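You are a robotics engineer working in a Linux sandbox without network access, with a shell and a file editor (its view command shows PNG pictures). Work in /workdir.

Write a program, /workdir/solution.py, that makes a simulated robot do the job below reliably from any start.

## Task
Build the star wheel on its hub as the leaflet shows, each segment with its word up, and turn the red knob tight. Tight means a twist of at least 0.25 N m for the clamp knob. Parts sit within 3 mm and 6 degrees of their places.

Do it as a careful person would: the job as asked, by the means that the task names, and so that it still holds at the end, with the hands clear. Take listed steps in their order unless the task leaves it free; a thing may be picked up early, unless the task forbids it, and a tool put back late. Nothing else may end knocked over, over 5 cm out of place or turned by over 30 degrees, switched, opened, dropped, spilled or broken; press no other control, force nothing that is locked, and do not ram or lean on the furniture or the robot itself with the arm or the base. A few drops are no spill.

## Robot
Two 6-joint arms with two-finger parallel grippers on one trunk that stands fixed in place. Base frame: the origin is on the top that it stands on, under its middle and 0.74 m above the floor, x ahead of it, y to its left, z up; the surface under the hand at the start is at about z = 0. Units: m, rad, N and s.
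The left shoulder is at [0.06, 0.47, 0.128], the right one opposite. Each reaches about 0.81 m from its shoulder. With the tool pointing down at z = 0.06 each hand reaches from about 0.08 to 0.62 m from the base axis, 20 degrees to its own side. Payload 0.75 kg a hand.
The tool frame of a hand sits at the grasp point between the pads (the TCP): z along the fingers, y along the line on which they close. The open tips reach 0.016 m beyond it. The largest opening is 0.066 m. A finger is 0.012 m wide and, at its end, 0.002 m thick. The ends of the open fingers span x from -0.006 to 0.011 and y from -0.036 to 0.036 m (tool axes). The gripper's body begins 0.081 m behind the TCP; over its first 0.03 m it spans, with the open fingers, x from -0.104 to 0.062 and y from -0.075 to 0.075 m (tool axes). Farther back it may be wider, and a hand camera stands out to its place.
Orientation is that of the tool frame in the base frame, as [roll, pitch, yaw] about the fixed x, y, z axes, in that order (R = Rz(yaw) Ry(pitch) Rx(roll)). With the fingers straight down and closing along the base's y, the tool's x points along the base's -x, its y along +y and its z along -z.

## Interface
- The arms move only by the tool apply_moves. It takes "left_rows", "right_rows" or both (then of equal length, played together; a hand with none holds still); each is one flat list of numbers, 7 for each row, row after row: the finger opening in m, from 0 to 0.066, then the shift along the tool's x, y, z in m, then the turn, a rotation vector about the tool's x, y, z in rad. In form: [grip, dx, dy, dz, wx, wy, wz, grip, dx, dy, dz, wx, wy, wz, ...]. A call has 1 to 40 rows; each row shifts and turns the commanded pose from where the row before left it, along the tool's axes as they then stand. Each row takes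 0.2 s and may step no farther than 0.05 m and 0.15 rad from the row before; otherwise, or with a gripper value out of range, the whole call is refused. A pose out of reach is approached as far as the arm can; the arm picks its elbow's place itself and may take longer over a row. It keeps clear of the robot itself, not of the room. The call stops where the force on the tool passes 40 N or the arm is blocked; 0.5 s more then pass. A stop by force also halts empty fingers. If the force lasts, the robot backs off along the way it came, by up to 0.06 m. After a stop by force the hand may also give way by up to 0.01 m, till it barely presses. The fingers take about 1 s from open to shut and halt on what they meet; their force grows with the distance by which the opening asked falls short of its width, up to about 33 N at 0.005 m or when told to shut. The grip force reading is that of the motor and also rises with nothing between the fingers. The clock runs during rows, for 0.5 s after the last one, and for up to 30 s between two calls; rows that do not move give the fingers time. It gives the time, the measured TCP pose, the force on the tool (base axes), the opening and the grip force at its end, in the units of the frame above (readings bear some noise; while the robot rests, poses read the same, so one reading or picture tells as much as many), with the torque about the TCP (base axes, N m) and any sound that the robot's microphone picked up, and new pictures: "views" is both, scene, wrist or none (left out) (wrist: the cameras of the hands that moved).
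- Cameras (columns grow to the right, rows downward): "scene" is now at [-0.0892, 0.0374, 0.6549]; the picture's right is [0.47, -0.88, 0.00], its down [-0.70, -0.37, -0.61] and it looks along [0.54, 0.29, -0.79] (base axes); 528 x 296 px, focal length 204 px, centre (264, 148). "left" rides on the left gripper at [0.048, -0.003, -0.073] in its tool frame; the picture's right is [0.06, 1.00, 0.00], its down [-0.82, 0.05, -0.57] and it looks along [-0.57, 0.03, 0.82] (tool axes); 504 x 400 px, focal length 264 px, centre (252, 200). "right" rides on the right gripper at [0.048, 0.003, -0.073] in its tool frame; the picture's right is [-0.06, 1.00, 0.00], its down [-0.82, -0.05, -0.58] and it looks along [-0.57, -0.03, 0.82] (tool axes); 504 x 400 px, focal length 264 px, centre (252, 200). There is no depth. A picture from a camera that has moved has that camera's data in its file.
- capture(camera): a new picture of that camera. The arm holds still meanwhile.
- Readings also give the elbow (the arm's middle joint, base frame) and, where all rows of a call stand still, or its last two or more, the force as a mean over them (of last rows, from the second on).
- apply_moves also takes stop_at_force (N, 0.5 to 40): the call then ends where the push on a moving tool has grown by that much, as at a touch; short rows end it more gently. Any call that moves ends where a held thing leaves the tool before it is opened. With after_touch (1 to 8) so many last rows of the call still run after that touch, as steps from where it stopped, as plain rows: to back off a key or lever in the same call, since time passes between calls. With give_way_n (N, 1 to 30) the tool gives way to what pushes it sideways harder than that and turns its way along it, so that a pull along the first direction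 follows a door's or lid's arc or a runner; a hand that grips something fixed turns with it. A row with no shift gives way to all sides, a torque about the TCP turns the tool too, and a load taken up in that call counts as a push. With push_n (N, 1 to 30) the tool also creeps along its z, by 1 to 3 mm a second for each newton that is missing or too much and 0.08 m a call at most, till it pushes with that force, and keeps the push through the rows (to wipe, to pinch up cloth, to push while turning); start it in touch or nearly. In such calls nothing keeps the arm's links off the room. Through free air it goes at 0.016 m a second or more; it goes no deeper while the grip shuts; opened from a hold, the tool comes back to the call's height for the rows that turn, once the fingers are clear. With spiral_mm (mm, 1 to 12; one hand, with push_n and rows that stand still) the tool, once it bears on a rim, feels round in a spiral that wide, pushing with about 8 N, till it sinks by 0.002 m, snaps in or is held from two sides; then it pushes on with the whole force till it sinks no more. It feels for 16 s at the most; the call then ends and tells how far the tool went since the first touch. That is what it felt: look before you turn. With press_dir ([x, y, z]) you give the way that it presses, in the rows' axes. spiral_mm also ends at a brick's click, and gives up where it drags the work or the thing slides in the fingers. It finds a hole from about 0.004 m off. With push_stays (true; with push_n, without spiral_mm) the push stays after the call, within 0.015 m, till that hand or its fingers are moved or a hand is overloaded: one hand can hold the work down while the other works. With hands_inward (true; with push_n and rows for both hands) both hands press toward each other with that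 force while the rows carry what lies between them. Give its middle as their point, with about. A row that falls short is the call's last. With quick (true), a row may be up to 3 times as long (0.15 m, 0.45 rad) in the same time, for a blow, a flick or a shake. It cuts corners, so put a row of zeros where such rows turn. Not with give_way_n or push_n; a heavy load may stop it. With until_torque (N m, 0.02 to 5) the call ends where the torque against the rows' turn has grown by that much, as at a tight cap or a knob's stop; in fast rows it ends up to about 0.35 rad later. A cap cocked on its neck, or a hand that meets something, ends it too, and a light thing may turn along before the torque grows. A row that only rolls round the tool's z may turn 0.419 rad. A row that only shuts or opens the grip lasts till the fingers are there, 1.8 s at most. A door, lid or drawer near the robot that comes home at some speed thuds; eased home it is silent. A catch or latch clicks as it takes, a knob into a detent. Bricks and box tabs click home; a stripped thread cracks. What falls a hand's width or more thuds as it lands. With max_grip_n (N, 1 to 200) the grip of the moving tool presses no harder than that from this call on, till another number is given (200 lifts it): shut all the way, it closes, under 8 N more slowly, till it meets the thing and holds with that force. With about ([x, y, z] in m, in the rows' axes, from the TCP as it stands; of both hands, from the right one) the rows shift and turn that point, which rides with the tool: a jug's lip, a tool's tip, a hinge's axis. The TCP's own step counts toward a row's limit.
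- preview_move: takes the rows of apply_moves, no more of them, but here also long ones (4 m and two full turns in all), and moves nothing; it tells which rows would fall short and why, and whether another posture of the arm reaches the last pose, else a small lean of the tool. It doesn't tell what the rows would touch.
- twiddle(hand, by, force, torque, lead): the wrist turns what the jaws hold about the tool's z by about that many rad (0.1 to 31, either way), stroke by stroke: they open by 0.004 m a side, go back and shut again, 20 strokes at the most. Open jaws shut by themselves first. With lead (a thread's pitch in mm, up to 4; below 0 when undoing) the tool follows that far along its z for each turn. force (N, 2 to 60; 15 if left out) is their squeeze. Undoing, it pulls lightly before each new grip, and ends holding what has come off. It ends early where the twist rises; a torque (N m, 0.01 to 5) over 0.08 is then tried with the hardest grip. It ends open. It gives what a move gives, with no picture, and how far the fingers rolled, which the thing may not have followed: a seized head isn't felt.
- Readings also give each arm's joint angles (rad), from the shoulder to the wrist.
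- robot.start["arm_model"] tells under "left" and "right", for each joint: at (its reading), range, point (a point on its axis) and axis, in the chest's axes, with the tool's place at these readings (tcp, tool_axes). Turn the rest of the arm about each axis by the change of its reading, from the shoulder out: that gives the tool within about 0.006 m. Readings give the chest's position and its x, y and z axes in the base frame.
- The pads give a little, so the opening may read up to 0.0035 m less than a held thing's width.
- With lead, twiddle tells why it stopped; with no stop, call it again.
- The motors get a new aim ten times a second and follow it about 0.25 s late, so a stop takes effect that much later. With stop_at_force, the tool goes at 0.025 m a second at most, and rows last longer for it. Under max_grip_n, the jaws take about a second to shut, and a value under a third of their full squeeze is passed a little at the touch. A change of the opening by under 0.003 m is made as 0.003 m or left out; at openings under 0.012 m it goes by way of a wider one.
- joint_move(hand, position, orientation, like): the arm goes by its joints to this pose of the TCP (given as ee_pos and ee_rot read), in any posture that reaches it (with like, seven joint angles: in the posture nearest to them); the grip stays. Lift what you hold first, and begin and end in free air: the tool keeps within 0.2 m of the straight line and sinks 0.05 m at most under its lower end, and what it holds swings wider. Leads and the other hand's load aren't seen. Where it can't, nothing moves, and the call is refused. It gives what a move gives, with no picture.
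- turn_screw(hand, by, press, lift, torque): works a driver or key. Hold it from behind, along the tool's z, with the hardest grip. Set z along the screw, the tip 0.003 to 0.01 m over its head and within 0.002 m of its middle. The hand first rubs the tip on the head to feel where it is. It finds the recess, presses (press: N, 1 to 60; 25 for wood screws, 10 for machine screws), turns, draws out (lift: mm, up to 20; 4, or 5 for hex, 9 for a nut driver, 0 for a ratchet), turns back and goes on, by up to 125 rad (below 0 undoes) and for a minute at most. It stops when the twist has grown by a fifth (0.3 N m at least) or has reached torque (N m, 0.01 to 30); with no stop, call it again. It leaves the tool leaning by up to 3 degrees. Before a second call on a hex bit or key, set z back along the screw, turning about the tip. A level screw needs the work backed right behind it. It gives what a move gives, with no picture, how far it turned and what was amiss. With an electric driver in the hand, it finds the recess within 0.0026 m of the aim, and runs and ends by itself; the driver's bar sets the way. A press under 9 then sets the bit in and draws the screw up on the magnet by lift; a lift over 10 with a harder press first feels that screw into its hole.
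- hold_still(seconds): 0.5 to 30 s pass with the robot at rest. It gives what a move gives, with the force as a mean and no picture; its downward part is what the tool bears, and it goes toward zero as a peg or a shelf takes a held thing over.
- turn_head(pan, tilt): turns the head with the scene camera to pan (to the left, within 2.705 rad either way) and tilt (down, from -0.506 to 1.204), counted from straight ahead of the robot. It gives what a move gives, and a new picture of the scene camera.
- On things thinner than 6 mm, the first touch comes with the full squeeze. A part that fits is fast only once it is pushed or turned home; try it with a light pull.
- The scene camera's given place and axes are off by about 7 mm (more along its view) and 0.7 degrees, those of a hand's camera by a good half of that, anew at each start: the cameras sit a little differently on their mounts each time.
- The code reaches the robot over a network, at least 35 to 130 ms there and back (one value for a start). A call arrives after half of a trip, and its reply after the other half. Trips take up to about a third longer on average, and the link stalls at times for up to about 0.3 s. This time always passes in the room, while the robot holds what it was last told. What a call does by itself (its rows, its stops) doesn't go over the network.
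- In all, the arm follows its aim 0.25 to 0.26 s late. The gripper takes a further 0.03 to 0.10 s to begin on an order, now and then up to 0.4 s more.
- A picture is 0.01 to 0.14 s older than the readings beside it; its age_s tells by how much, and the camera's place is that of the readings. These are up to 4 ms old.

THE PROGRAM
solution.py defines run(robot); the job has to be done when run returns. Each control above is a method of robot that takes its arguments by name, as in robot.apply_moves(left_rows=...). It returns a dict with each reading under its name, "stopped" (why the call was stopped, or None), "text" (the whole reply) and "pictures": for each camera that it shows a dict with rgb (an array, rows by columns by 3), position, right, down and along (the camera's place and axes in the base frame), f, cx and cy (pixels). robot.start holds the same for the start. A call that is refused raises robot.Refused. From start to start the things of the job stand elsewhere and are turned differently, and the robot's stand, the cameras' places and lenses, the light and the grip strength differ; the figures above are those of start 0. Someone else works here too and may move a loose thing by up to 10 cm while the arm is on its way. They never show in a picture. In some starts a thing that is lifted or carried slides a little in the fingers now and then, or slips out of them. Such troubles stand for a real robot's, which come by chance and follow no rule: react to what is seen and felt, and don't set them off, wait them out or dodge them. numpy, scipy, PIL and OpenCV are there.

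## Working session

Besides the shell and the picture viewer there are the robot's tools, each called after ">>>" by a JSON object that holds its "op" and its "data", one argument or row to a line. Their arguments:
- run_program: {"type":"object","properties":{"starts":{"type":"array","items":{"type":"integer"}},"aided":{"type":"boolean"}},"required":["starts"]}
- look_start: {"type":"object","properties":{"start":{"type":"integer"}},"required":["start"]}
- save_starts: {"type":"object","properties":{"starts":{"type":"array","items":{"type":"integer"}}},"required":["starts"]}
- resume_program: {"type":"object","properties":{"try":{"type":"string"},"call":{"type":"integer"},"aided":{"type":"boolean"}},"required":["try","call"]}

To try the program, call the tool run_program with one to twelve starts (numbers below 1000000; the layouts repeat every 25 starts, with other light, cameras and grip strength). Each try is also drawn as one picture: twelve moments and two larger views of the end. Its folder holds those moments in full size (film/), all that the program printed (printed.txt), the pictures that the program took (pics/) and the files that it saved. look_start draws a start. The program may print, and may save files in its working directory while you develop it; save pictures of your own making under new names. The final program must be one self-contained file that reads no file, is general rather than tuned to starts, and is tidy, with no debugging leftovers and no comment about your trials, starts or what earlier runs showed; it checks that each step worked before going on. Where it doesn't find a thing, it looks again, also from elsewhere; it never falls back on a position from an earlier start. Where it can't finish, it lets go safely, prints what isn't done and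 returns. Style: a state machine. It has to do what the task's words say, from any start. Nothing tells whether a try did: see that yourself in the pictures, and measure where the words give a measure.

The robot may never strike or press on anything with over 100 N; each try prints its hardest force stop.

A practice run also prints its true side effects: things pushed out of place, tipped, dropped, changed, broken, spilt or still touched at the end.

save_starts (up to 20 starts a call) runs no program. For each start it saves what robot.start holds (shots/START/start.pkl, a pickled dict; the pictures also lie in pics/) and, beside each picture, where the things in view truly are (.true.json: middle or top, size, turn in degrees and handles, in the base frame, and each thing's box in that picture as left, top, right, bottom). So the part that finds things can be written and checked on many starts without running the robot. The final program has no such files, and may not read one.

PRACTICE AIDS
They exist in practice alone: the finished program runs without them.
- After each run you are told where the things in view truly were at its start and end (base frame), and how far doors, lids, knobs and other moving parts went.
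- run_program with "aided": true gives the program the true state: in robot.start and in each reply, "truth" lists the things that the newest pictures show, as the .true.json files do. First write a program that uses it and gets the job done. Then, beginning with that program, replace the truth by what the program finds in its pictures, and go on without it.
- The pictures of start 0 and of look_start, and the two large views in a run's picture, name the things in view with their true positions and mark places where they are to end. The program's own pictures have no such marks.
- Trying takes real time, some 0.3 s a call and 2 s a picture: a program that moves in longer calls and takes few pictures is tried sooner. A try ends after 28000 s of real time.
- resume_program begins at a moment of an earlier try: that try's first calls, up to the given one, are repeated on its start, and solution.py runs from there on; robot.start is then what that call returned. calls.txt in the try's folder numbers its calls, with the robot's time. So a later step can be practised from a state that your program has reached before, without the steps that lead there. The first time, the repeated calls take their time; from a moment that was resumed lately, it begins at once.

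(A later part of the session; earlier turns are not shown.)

```bash
cd /workdir && cat src/75_planner.py src/95_debug.py tools/common.py tools/mont.py exp/e8.py exp/e9.py
```

```text
# ---------------------------------------------------------------- choosing grips and places

ENTRY = {"green": PIN_TOP, "spacer": PIN_TOP, "white": PIN_TOP, "knob": THREAD_TOP}
RELEASE = {"green": SEAT["green"] + 0.001, "spacer": SEAT["spacer"] + 0.012, "white": SEAT["white"] + 0.001, "knob": 0.0855}
SLACK = {"green": 0.014, "spacer": 0.008, "white": 0.014, "knob": 0.014}
HOVER = 0.025


class Planner:
    """Finds grips that the arm can take at both ends of a carry, and places to put a thing in between."""
    MARGIN = 0.004

    def __init__(self, hand):
        self.hand, self.bench, self.room = hand, hand.bench, hand.room
        self.fitting = {kind: grips(kind, True) for kind in SEAT}
        self.fetching = {kind: grips(kind, False) for kind in NEEDED}

    def can_take(self, tool, opening, bodies):
        return all(self.hand.fits(moved(tool, dz=dz), self.MARGIN, bodies=bodies, opening=opening, floor=False, loaded=False)
                   for dz in (0, 0.05, 0.025))

    def can_seat(self, kind, hub, slot, tool, turns=(0,)):
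        """Whether a part can go into a slot, with the tool at the given pose in the part's frame."""
        wheel = [(part, hub @ T) for part, T in self.bench.members_of("hub")]
        opening = self.fitting[kind][0].width + SLACK[kind]
        return all(self.hand.fits(hub @ slot_pose(slot, z) @ flat(0, 0, turn) @ tool, self.MARGIN, bodies=[], opening=opening, loaded=False)
                   for z in (RELEASE[kind], ENTRY[kind] + HOVER) for turn in turns) \
            and self.hand.fits(hub @ slot_pose(slot, RELEASE[kind]) @ tool, -0.002, bodies=wheel, opening=opening, loaded=False)

    def seatings(self, kind, hub, slots):
        """The pairs of grip and slot that the arm can serve, the best grips first."""
        return ((grip, slot) for grip in self.fitting[kind] for slot in slots
                if self.can_seat(kind, hub, slot, grip.tool, (0.1, -0.1)))

    def can_screw(self, hub):
        tools = (hand_pose(hub[:3, 3] + (0, 0, 0.085), heading(hub[:3, 3] - SHOULDER) + a) for a in np.linspace(-2.4, 2.4, 7))
        return all(self.hand.fits(tool, self.MARGIN, bodies=[], opening=0.052, loaded=False) for tool in tools)

    def hub_serves(self, hub):
        """Whether the rest of the job can be done with the hub at this pose."""
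        for kind in SEAT:
            slots = self.bench.free_slots(kind)
            for group in [slots] if kind == "knob" else [[slot] for slot in slots]:
                if self.bench.count_seated(kind) < NEEDED[kind] and not any(self.seatings(kind, hub, group)):
                    return False
        return self.can_screw(hub)

    def fitting_plan(self, kind):
        """A loose part and a grip with which it can go straight onto the hub; None if there is none."""
        hub, best = self.bench.place(self.bench.hub), (np.inf, None)
        for grip, _ in self.seatings(kind, hub, self.bench.free_slots(kind)):
            if grip.cost > best[0]:
                break
            for thing in self.bench.of_kind(kind):
                cost = grip.cost + thing.failed.count(grip)
                if cost < best[0] and self.can_take(self.bench.place(thing) @ grip.tool, grip.opening, self.bench.bodies(thing)):
                    best = (cost, (thing, grip))
        return best[1]

    def slot_for_load(self):
        kind, hub, tool = self.hand.kind, self.bench.place(self.bench.hub), inverse(self.hand.load)
        slots = [slot for slot in self.bench.free_slots(kind) if self.can_seat(kind, hub, slot, tool)]
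        rolls = [abs(self.hand.survey.joints(hub @ slot_pose(slot, RELEASE[kind]) @ tool)[5] - self.hand.arm.q[5]) for slot in slots]
        return slots[int(np.argmin(rolls))] if slots else None

    def free_places(self, kind, near, bodies):
        """Flat poses with room round them, those closest to a pose first."""
        offset, points = np.array(MIDDLE[kind]) * (-1, -1, 0), body_points(kind) + (0, 0, 0.001)
        start, yaw = middle(kind, near), heading(near[:, 0])
        if kind == "hub":
            points = np.vstack([points] + [at_height(polar(WHEEL_RADIUS, line(0, 2 * PI, 24)), z) for z in (0.022, 0.05)])
            shifts = itertools.product(np.arange(-10, 11) * 0.015, np.arange(-10, 11) * 0.015, (0, 0.25, -0.25, 0.45, -0.45))
        else:
            shifts = itertools.product(np.arange(-20, 21) * 0.02, np.arange(-20, 21) * 0.02, np.arange(-8, 9) * PI / 8)
        shifts = np.array(list(shifts))
        xy = start[:2] + shifts[:, :2]
        reach = length(xy - SHOULDER[:2])
        usable = (reach > 0.19) & (reach < 0.52) & (xy[:, 0] > 0.1) & (xy[:, 1] > min(0.02, start[1]))
        usable[usable] = self.room.distance(at_height(xy[usable], 0.008), bodies) > 0.025
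        cost = length(shifts[:, :2]) + 0.04 * np.abs(shifts[:, 2])
        for k in np.flatnonzero(usable)[np.argsort(cost[usable])]:
            T = flat(*xy[k], yaw + shifts[k, 2]) @ pose(p=offset)
            if self.room.distance(apply(T, points), bodies).min() > 0.012:
                yield T

    def good_places(self, kind, near, bodies):
        """Free places from which the job can go on well."""
        if kind == "hub":
            return (T for T in self.free_places(kind, near, bodies) if self.hub_serves(T))
        easy = list(dict.fromkeys(grip for grip, _ in itertools.islice(
            self.seatings(kind, self.bench.place(self.bench.hub), self.bench.free_slots(kind)), 8)))[:3]
        return (T for T in self.free_places(kind, near, bodies)
                if any(all(self.can_take(T @ flat(0, dy, 0) @ grip.tool, grip.opening + 0.006, bodies) for dy in (0.004, -0.004))
                       for grip in easy))

    def fetching_plan(self, things):
        """A thing, a grip and a better place to bring it to; None if there is none."""
        for thing in things:
            T, bodies = self.bench.place(thing), self.bench.bodies(thing)
            usable = (grip for grip in sorted(self.fetching[thing.kind], key=lambda grip: grip.cost + thing.failed.count(grip))
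                      if self.can_take(T @ grip.tool, grip.opening, bodies))
            usable = list(itertools.islice(usable, 6))
            places = list(itertools.islice(self.good_places(thing.kind, T, bodies), 3 if thing.kind == "hub" else 60)) if usable else []
            for grip, place in itertools.product(usable, places):
                if self.can_take(place @ grip.tool, grip.opening, bodies):
                    return thing, grip, place
        return None

    def place_for_load(self, near):
        """Where to put down what the hand holds: a good place if there is one, else any."""
        kind, tool, bodies = self.hand.kind, inverse(self.hand.load), self.bench.bodies()
        good = itertools.islice(self.good_places(kind, near, bodies), 150) if self.bench.hub else ()
        return next((T for T in itertools.chain(good, self.free_places(kind, near, bodies))
                     if self.can_take(T @ tool, self.hand.grip.opening, bodies)), None)

import pickle, time
np.set_printoptions(precision=4, suppress=True, linewidth=200)
LOG = []
class Logged:
    def __init__(s, robot): s._r = robot; s.start = robot.start; s.Refused = robot.Refused; LOG.append(('start', {}, robot.start))
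    def __getattr__(s, name):
        f = getattr(s._r, name)
        def g(**kw):
            r = f(**kw); LOG.append((name, kw, r)); return r
        return g
def kind_of(n):
    for k,v in(('green star','green'),('white star','white'),('spacer','spacer'),('wheel hub','hub'),('clamp','knob')):
        if k in n: return v
def truepose(t):
    k=kind_of(t['name']);y=np.radians(t['yaw']-(0 if k=='knob' else 90));off={'green':.0411,'white':.0411,'spacer':.0306}.get(k,0)
    return flat(t['centre'][0]-off*np.cos(y),t['centre'][1]-off*np.sin(y),y,t['foot_top_z'][0])
def extra(r): return [l for l in r['text'].split('\n') if not l.startswith(('clock','left_','right_','chest','head','left joints allow','right joints allow','taken','stops so'))]
import glob,pickle,json,sys,time,os
def _load(parts):
    for f in sorted(glob.glob('/workdir/src/*.py')):
        if int(os.path.basename(f)[:2])<=parts: exec(compile(open(f).read(),f,'exec'),globals())
_load(int(os.environ.get('UPTO',89)))
np.set_printoptions(precision=4,suppress=True,linewidth=200)
def kind_of(n):
    for k,v in(('green star','green'),('white star','white'),('spacer','spacer'),('wheel hub','hub'),('clamp','knob')):
        if k in n: return v
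def truepose(t):
    k=kind_of(t['name']);y=np.radians(t['yaw']-(0 if k=='knob' else 90));off={'green':.0411,'white':.0411,'spacer':.0306}.get(k,0)
    return flat(t['centre'][0]-off*np.cos(y),t['centre'][1]-off*np.sin(y),y,t['foot_top_z'][0])
def readT(r): return pose(Rotation.from_euler('xyz',r['left_ee_rot']).as_matrix(),r['left_ee_pos'])
def loadlog(run): return pickle.load(open(sorted(glob.glob(f'/workdir/runs/{run}*'))[0]+'/log.pkl','rb'))
def big(v,z=2): return cv2.resize(v.rgb.astype(np.uint8),None,fx=z,fy=z,interpolation=cv2.INTER_CUBIC)
def dots(o,uv,z=2,col=(255,0,255)):
    for p in uv: cv2.circle(o,tuple(np.round(((p+.5)*z-.5)*8).astype(int)),8,col,-1,cv2.LINE_AA,3)
def tile(ims,n,f='/workdir/view/a.png'):
    h=max(i.shape[0] for i in ims);w=max(i.shape[1] for i in ims)
    ims=[np.pad(i,((0,h-i.shape[0]),(0,w-i.shape[1]),(0,0))) for i in ims]
    while len(ims)%n: ims.append(ims[0]*0)
    cv2.imwrite(f,np.vstack([np.hstack(ims[r*n:r*n+n]) for r in range(len(ims)//n)])[...,::-1])
"usage: mont.py run first last [ncols] : pictures of the log"
from common import *
L=loadlog(sys.argv[1]);P=[(i,c,p) for i,(n,kw,r) in enumerate(L) for c,p in r.get('pictures',{}).items()]
sel=P[int(sys.argv[2]):(int(sys.argv[3]) or None)];ims=[]
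for i,c,p in sel:
    im=p['rgb'][:400,:504].copy();cv2.putText(im,f'{i} {c}',(5,18),0,.55,(255,0,255),2);ims.append(im)
tile(ims,int(sys.argv[4]) if len(sys.argv)>4 else 4);print(len(P))
def note(a,tag):
    r=a.reply;print(f"  {tag} t={r['clock']} tip={apply(a.tool,PINCH).round(4)} F={r['left_force']} Tq={r['left_ft_torque']} w={r['left_width']} gf={r['left_grip_force']}",*extra(r))
def truth(kind,near):
    for n,kw,r in LOG[::-1]:
        c=[t for t in r.get('truth',[]) if kind_of(t['name'])==kind]
        if c:
            t=min(c,key=lambda t:length(np.array(t['centre'])-near));return t['centre'],t['yaw'],t['tilt'],t['foot_top_z']
def setup(robot):
    S=Survey();a=Arm(robot,S);B=Bench(S)
    v=View(robot.start['pictures']['scene']);P=Plan(v,0);w=P.wall();room=Room(w,P.leaflet(w));H=Hand(a,B,room)
    for t in robot.start['truth']:
        if kind_of(t['name']): B.add(kind_of(t['name']),truepose(t))
    hub=B.of_kind('hub')[0]
    order=sorted(B.things,key=lambda t:(t.kind!='green',-B.centre(t)[1]));n=0
    for t in order+[hub]*3:
        if t.measured and t is not hub: continue
        az=heading(B.centre(t)-SHOULDER)+[0,1.3,-1.3][n%3];n+=1
        ok,view=H.look_at(t,hand_pose((0,0,0),az,[0,.25][n%2]))
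        res=[(o.kind,B.observe(view,o)) for o in B.things if o is not t]
        print('look',t.kind,ok,[r for r in res if r[1] is not None],np.sqrt(np.diag(S.covariance)[12:15]).round(4))
    print((S.errors*1000).reshape(3,6).round(1))
    return S,a,B,H,hub
def pick(S,a,B,H,t,G):
    ok,view=H.look_at(t,B.place(t)@G.tool);print('inspect',t.kind,ok,B.centre(t),truth(t.kind,B.centre(t)))
    a.grip=G.opening
    top=SOLIDS[t.kind][-1].z1;up=top-apply(G.tool,PINCH)[2]
    H.go(moved(B.place(t)@G.tool,dz=up+.03));H.shift(moved(B.place(t)@G.tool,dz=up+.006),.008)
    print(' hover',B.observe(a.look(),t,least=.1),B.centre(t))
    T=B.place(t)@G.tool
    a.settle(moved(T,dz=up+.004),within=.001);H.shift(T,.004);a.settle(T,within=.0012,tries=3);note(a,'down')
    a.set_grip(0.0);note(a,'shut')
    H.kind=t.kind;H.load=inverse(G.tool);B.things.remove(t)
    print(' miss at grip',(a.miss(T,PINCH)*1000).round(1))
    H.shift(moved(a.tool,dz=.05),.01);note(a,'lift')
    ok=H.measure_load(a.look());print(' held',ok,H.last_fit.hits,H.last_fit.share,(to_step(G.tool@H.load)*1000).round(1))
def insert(S,a,B,H,hub,kind,slot):
    def target(z): return B.place(hub)@slot_pose(slot,z)@inverse(H.load)
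    ok,view=H.look_at(hub,target(.1));H.measure_load(view);print('hub',ok,B.centre(hub),truth('hub',B.centre(hub)))
    H.go(target(.115));H.shift(target(PIN_TOP+.006),.008)
    old=H.load;view=a.look();H.measure_load(view);print(' held',H.last_fit.hits,round(H.last_fit.share,2),(to_step(inverse(old)@H.load)*1000).round(1))
    pt=apply(H.load,np.array([.032,0,0]));height=lambda:apply(a.tool,pt)[2]
    a.settle(target(PIN_TOP+.003),pt)
    for i in range(25):
        m=a.miss(target(height()-.0013),pt);a.nudge(a.correction(m,pt));print('   z',round(height()*1000,1),(a.miss(target(height()),pt)*1000).round(1),a.force)
        if height()<PIN_TOP-.009: break
    else: raise Trouble('no entry')
    zs=SEAT[kind]+(.012 if kind=='spacer' else .001)
    while height()>zs+.002:
        z0=height();stop=H.shift(target(max(zs,z0-.018)),.004,stop_at_force=14);note(a,f'slide {height():.4f} {(a.miss(target(height()),pt)*1000).round(1)}')
        if stop or height()>z0-.001: break
    old=H.load;H.measure_load(a.look());print(' held',H.last_fit.hits,round(H.last_fit.share,2),(to_step(inverse(old)@H.load)*1000).round(1))
    a.set_grip(min(OPEN,a.width+(.008 if kind=='spacer' else .014)));note(a,'open');H.kind=None
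    H.shift(moved(a.tool,dz=.12-height()),.015);a.grip=OPEN
    B.seated.append((kind,slot));B.renew(hub)
    ok,view=H.look_at(hub,a.tool);print('after',ok,B.centre(hub),truth('hub',B.centre(hub)),truth(kind,middle(kind,B.place(hub)@slot_pose(slot,SEAT[kind]))))
def run(robot):
    robot=Logged(robot)
    try:
        S,a,B,H,hub=setup(robot)
        for kind in('green','spacer','white'):
            for n in range(3):
                t=min(B.of_kind(kind),key=lambda t:length(B.centre(t)-B.centre(hub)))
                free=[s for s in range(3) if (kind,s) not in B.seated]
                for G in grips(kind,True):
                    ok=all(H.fits(moved(B.place(t)@G.tool,dz=z),.005,bodies=B.bodies(t),opening=G.opening,floor=False) for z in(0,.05))
                    sl=[s for s in free if all(H.fits(B.place(hub)@slot_pose(s,z)@G.tool,.01,bodies=[],opening=G.opening,floor=False) for z in(SEAT[kind],.115))]
                    if ok and sl: break
                print('=====',kind,n,G.cost,sl)
                pick(S,a,B,H,t,G);insert(S,a,B,H,hub,kind,sl[0])
        t=B.of_kind('knob')[0]
        for G in grips('knob',True):
            if all(H.fits(moved(B.place(t)@G.tool,dz=z),.005,bodies=B.bodies(t),opening=G.opening,floor=False) for z in(0,.05)): break
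        pick(S,a,B,H,t,G);print(G.cost,a.q)
        az=heading(B.centre(hub)-SHOULDER)
        ok,view=H.look_at(hub,hand_pose((0,0,0),az));H.measure_load(view);print('hub',ok,B.centre(hub),truth('hub',B.centre(hub)))
        yaw=heading((hand_pose((0,0,0),az)@H.load)[:,0])
        target=lambda z:flat(*B.centre(hub)[:2],yaw,z)@inverse(H.load)
        H.go(target(.125));H.shift(target(.098),.008);H.measure_load(a.look());pt=H.load[:3,3];print('load',H.load)
        a.settle(target(.096),pt);note(a,'above')
        print('STATE',repr(dict(errors=S.errors,hub=B.place(hub),load=H.load,command=a.command,bias=a.bias)),len(LOG))
        pickle.dump((S.errors,B.place(hub),H.load,a.command,a.bias),open('state.pkl','wb'))
    finally:
        pickle.dump(LOG,open('log.pkl','wb'))
def tr():
    return [(kind_of(t['name']),t['centre'],t['yaw'],t['tilt']) for t in LOG[-1][2].get('truth',[]) if kind_of(t['name']) in('knob','hub')]
K=np.array([92,200,225,50,83,10.])
def run(robot):
    robot=Logged(robot)
    try:
        S,a=resume(robot);a.grip=0.;pt=LOAD[:3,3];yaw=heading((a.tool@LOAD)[:,0])
        target=lambda z:flat(*HUB[:2,3],yaw,z)@inverse(LOAD);height=lambda:apply(a.tool,pt)[2]
        for i in range(14):
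            m=a.miss(target(height()-.0013),pt);a.nudge(a.correction(m,pt))
            if a.force[2]>4: break
        z=.085;axis=np.array([0,0,PINCH[2]]);stops=0
        for k in range(10):
            a.set_grip(.052)
            n=int((2.8-a.q[5])/(PI/3));q=a.q.copy();q[5]+=n*PI/3
            T=pose(rot_z(heading(S.tool(q)[:,0])-PI)@DOWN,np.r_[HUB[:2,3],z+.0041+PINCH[2]+.003])
            a.follow([S.joints(moved(a.tool,dz=.004)),S.joints(moved(T,dz=.004))]);a.settle(T,axis,within=.0008);note(a,'ready')
            a.set_grip(0.);note(a,'shut')
            push=20;free=a.command.copy();q0=a.q.copy()
            P=jacobian(a.q,apply(forward(a.q),axis));down=np.linalg.solve(P,[0,0,-.003,0,0,0])
            a.play([a.q+a.bias+down+P.T@(0,0,-push,0,0,0)/K*t for t in(.5,1)]);note(a,'pushed')
            turn=min(5*PI/3,int((a.q[5]+2.95)/(PI/3))*PI/3);c=a.command.copy();c[5]-=turn;q5=a.q[5]
            stopped=a.play([c],until_torque=.4);note(a,'turned');print('lag',a.q[5]-a.command[5])
            if not stopped: a.play([a.q+a.bias])
            z=max(.076,z-.0015*(q5-a.q[5])/2/PI)
            a.look();print(z,tr())
            stops+=bool(stopped)
            if stops==2: break
    finally:
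        pickle.dump(LOG,open('log.pkl','wb'))
```

```bash
cd /workdir && cat exp/e11.py exp/e10.py tools/t19.py tools/t18.py; ls shots | head -50; ls runs/011_start16; sed -n 1,60p runs/011_start16/printed.txt
```

```text
def tr():
    return [(kind_of(t['name']),t['centre'],t['yaw'],t['tilt']) for t in LOG[-1][2].get('truth',[]) if kind_of(t['name']) in('knob','hub')]
def run(robot):
    robot=Logged(robot);S,a=resume(robot);q0=a.q[5];c=0
    for k in range(34):
        d=.1 if k<4 else .04 if k<26 else -.04;c+=d
        a.read(robot.apply_moves(left_rows=[0.,0,0,0,0,0,d]+[0.]*21));r=a.reply
        print(f'{c:.3f} {q0-a.q[5]:.3f} lag {c-q0+a.q[5]:.3f}',r['left_ft_torque'],r['left_force'],r['left_width'],tr(),extra(r))
def run(robot):
    robot=Logged(robot);S=Survey();a=Arm(robot,S);rng=np.random.default_rng(1);out=[]
    a.grip=0.
    for p,yaw in(((.36,.12),-1),((.26,.29),.5)):
        a.follow([S.joints(hand_pose((*p,.2),yaw))]);a.follow([S.joints(hand_pose((*p,z),yaw)) for z in(.15,.1,.05,.03)])
        for i in range(30):
            T=moved(a.tool,dz=-.003);a.nudge(a.correction(a.miss(T,PINCH),PINCH))
            if a.force[2]>6: break
        c0=a.command.copy();q0=a.q.copy();J=jacobian(q0,forward(q0)[:3,3]);K=np.array([60,100,100,20,20,8.])
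        for i in range(40):
            F=np.r_[rng.uniform(-5,5,2),-rng.uniform(6,20),0,0,0]
            a.play([c0+J.T@F/K]*3);out.append((a.command.copy(),a.q.copy(),a.reply['left_force'],a.reply['left_ft_torque'],a.reply.get('left_mean force'),p[0]))
            if i<5: print(F[:3],a.force,a.reply['left_ft_torque'],a.command-a.q,extra(a.reply))
        a.follow([S.joints(hand_pose((*p,z),yaw)) for z in(.05,.1,.2)])
    pickle.dump(out,open('k.pkl','wb'))
"kinematic dry run of the planner over the layouts"
from common import *
class R:
    def __init__(s,st): s.start=st
    def capture(s,camera): return s.start
P0=None
def setup(i):
    global P0
    s=pickle.load(open(f'shots/{i}/start.pkl','rb'));t=[x for x in json.load(open(f'shots/{i}/pics/000_scene.true.json'))['things'] if kind_of(x['name'])]
    S=Survey();a=Arm(R(s),S);B=Bench(S);room=Room();sc=Scene(a,B,room);v=sc.look();sc.find_furniture(v)
    for x in t: B.add(kind_of(x['name']),truepose(x)).measured=True
    sc.align(v);H=Hand(a,B,room)
    if P0 is None: P0=Planner(H)
    P0.hand,P0.bench,P0.room=H,B,room
    return S,a,B,H,P0
def dry(S,a,B,H,P):
    o='';n=0
    while B.next_kind() and n<20:
        kind=B.next_kind();t0=time.time();n+=1
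        plan=P.fitting_plan(kind)
        if plan:
            t,g=plan;H.kind=kind;H.load=inverse(g.tool);slot=P.slot_for_load();H.kind=None;B.things.remove(t);B.seated.append((kind,slot));o+=f' {kind[0]}{g.cost:.1f}'
        else:
            hubok=any(P.seatings(kind,B.place(B.hub),B.free_slots(kind)))
            plan=P.fetching_plan(B.of_kind(kind) if hubok else [B.hub])
            if not plan: o+=f' STUCK {kind} {hubok} '+str([(B.centre(t).round(2),round(np.degrees(heading(B.place(t)[:,0])))) for t in B.of_kind(kind)]);break
            t,g,T=plan;o+=f' [F {t.kind} {g.cost:.1f} d={length(middle(t.kind,T)-B.centre(t)):.2f}]';B.renew(t,T)
        if time.time()-t0>2: o+=f'({time.time()-t0:.0f}s)'
    return o+('' if P.can_screw(B.place(B.hub)) else ' NOSCREW')
if __name__=='__main__':
    for i in range(25): print(i,dry(*setup(i)),flush=True)
from common import *
class R:
    def __init__(s,st): s.start=st
    def capture(s,camera): return s.start
ims=[]
for i in range(30):
    s=pickle.load(open(f'shots/{i}/start.pkl','rb'));t=[x for x in json.load(open(f'shots/{i}/pics/000_scene.true.json'))['things'] if kind_of(x['name'])]
    S=Survey();a=Arm(R(s),S);B=Bench(S);room=Room();sc=Scene(a,B,room);v=sc.look();sc.find_furniture(v);w0=room.wall[1,3];l0=room.leaflet[:2,3]
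    o=v.rgb.copy();o[v.free==0]*=np.array([1,.5,1]);ims.append(o.astype(np.uint8))
    sp=sc.spots(v,NEEDED);line_=''
    for k in NEEDED:
        tr=[np.array(x['centre'][:2]) for x in t if kind_of(x['name'])==k]
        r=''.join('+' if min([length(p-c) for c in tr]+[1])<.03 else '-' for kk,p in sp if kk==k)
        if not r.startswith('+'*NEEDED[k]): line_+=f' {k}:{r}'
    for x in t: B.add(kind_of(x['name']),truepose(x)).measured=True
    v=sc.look();sc.align(v);sc.check()
    print(i,line_,'|',w0.round(3),room.wall[1,3].round(3),heading(room.wall[:,0]).round(3),l0.round(3),room.leaflet[:2,3].round(3),room.doubt,[t.kind for t in B.things if not t.measured])
tile([ims[i] for i in(0,1,2,4,9,15,13,20,24)],3)
0
1
10
11
12
13
14
15
16
17
18
19
2
20
21
22
23
24
25
26
27
28
29
3
4
5
6
7
8
9
calls.txt
film
film.png
log.pkl
pics
printed.txt
solution.py
state.pkl
look green True [('green', True), ('spacer', True)] [0.003  0.0029 0.0027]
look green True [('green', True)] [0.0029 0.0029 0.0025]
look spacer True [('knob', False)] [0.0029 0.0028 0.0023]
look spacer True [] [0.0029 0.0027 0.0023]
look hub True [('spacer', True), ('spacer', True)] [0.001  0.0014 0.0022]
look knob True [] [0.001  0.0013 0.0021]
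look white True [] [0.001  0.0011 0.0021]
look white True [('spacer', True), ('white', True)] [0.0008 0.0009 0.001 ]
look white True [] [0.0008 0.0009 0.001 ]
look hub True [('spacer', True), ('white', True), ('white', True)] [0.0005 0.0006 0.0009]
look hub True [('spacer', True), ('spacer', True), ('white', True), ('green', True), ('spacer', True)] [0.0005 0.0004 0.0007]
look hub True [('white', True), ('knob', False)] [0.0004 0.0004 0.0007]
[[  0.4   1.1  -4.7 -60.   25.8  -9.4]
 [  0.    4.7   3.9  22.8  46.3   0. ]
 [ -1.    1.6   4.    2.2   1.9   2.6]]
===== green 0 0.0 [0, 1]
inspect green True [0.3674 0.4041 0.007 ] ([0.371, 0.396, 0.007], -103.0, 0, [0.0, 0.014])
 hover True [0.3675 0.4042 0.007 ]
  down t=60.2 tip=[0.348  0.4077 0.0039] F=[1.2, -0.1, 1.5] Tq=[-0.02, 0.07, 0.0] w=0.0499 gf=0.2
  shut t=61.4 tip=[0.3478 0.4081 0.0035] F=[-0.7, 1.8, 4.8] Tq=[-0.03, -0.09, -0.04] w=0.0349 gf=32.4
 miss at grip [ 0.4  0.1  0.5 -1.7 -0.7 -8.3]
  lift t=63.2 tip=[0.3473 0.4063 0.054 ] F=[0.2, -0.5, -1.7] Tq=[-0.02, -0.02, 0.07] w=0.0349 gf=32.9
 held True 71 0.8658536585365854 [ -1.4   0.4  -0.6   4.3 -16.1  -3.1]
hub True [0.3166 0.1812 0.03  ] ([0.315, 0.173, 0.046], -72.0, 0, [0.0, 0.092])
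 held 82 1.0 [ 0.  -0.1  0.1 -2.  -0.2  0.9]
   z 81.2 [ 0.7 -0.7  0.  -9.2 -4.7  3. ] [-1.5  1.8 -1. ]
   z 81.2 [-0.9  1.5  0.   1.6  0.8 -0.1] [-0.4 -1.1  1. ]
   z 78.5 [-0.1 -0.8  0.  -0.7 -2.7 -3.7] [ 1.6 -1.   0.9]
   z 78.5 [-0.3  0.8  0.   2.5  2.3  0.6] [-0.2  0.6  2. ]
   z 78.0 [-0.3  0.4  0.   0.4  3.2  1.8] [-2.   0.1  1.4]
   z 76.3 [-0.2  0.2  0.  -1.4  1.3  1.4] [ 0.2 -0.1  0.6]
   z 75.1 [-0.2  0.4  0.  -1.8 -0.8  1.1] [-0.2 -0.1  0.9]
   z 73.8 [-0.   0.5  0.  -0.4  0.6  1.4] [-1.3 -0.3  0.5]
   z 72.9 [-0.1  0.5  0.  -1.  -0.6 -4.6] [ 0.5 -0.3  1.5]
   z 71.2 [-0.2 -0.3  0.  -2.2  1.2 -4.3] [ 1.  -1.4  1.1]
  slide 0.0530 [-0.1  0.   0.  -4.  -0.8 -2.5] t=82.4 tip=[0.3291 0.2422 0.0566] F=[-1.2, 0.8, 1.9] Tq=[-0.02, 0.06, -0.03] w=0.0347 gf=32.9
  slide 0.0356 [-0.4  0.1  0.   5.6  2.8 -3. ] t=84.0 tip=[0.3293 0.2421 0.039 ] F=[-0.4, -0.6, 1.9] Tq=[0.05, -0.01, -0.01] w=0.0347 gf=33.3
  slide 0.0235 [ 0.2 -0.2 -0.  -1.4  4.2  4.6] t=85.4 tip=[0.329  0.2424 0.0271] F=[0.6, -0.6, 1.5] Tq=[0.02, 0.07, 0.04] w=0.0347 gf=33.0
 held 71 0.84 [-0.5 -0.2 -0.2  1.7 20.5 -0.2]
  open t=86.9 tip=[0.3286 0.2424 0.0264] F=[0.1, -0.2, 1.5] Tq=[0.06, 0.02, 0.02] w=0.0488 gf=0.0
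after True [0.3167 0.1817 0.03  ] ([0.315, 0.173, 0.046], -73.0, 0, [0.0, 0.092]) ([0.324, 0.214, 0.029], 167.0, 0, [0.022, 0.036])
===== green 1 0.17453292519943295 [1]
inspect green True [0.2214 0.4318 0.007 ] ([0.225, 0.426, 0.007], 129.0, 0, [0.0, 0.014])
 hover True [0.2214 0.4317 0.007 ]
  down t=97.4 tip=[0.2368 0.4435 0.0049] F=[-0.1, 0.4, 0.8] Tq=[0.02, 0.05, -0.04] w=0.0498 gf=0.1
  shut t=98.9 tip=[0.2367 0.4435 0.0046] F=[1.1, -0.2, 5.1] Tq=[0.15, 0.17, 0.05] w=0.0342 gf=32.6
 miss at grip [-0.1  0.9 -0.1 -2.5 -3.1  4.7]
  lift t=100.7 tip=[0.2377 0.4436 0.0554] F=[-0.1, -0.2, -2.5] Tq=[-0.05, -0.07, 0.0] w=0.0342 gf=32.4
 held True 82 0.9879518072289156 [ 0.5  0.2 -0.5 -4.4 -0.6 -2.3]
hub True [0.3168 0.1814 0.03  ] ([0.315, 0.173, 0.046], -73.0, 0, [0.0, 0.092])
 held 82 0.98 [-0.4 -0.   0.3 -3.3 16.3  1.2]
   z 82.8 [ 0.1  0.3 -0.   6.8  1.8 -5. ] [-0.5 -0.5  0.7]
   z 81.8 [-0.4 -0.5 -0.   2.8  4.9  4.2] [-0.3 -1.2  0.5]
   z 80.0 [-1.3  0.2 -0.   3.8  5.3  4.2] [-0.1  0.6  0.8]
   z 78.5 [ 0.3  0.7 -0.   4.9 -1.5 -3.4] [-1.   0.5  0.2]
   z 78.4 [-0.7 -0.4 -0.  -0.1  2.8 -1.8] [ 0.2 -0.1  1.4]
   z 76.6 [-0.9  0.2 -0.  -1.4  1.8 -0.9] [ 0.5 -0.8  0.3]
   z 75.4 [-0.7  0.3 -0.  -1.6  1.2 -0.5] [ 0.6 -1.3  0.6]
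   z 73.4 [-0.5 -0.2 -0.  -1.9  1.2  1. ] [-0.3 -1.2  0.5]
   z 72.8 [-0.3 -0.2 -0.  -2.5  0.7  1.3] [-0.5  0.3  0.1]
```

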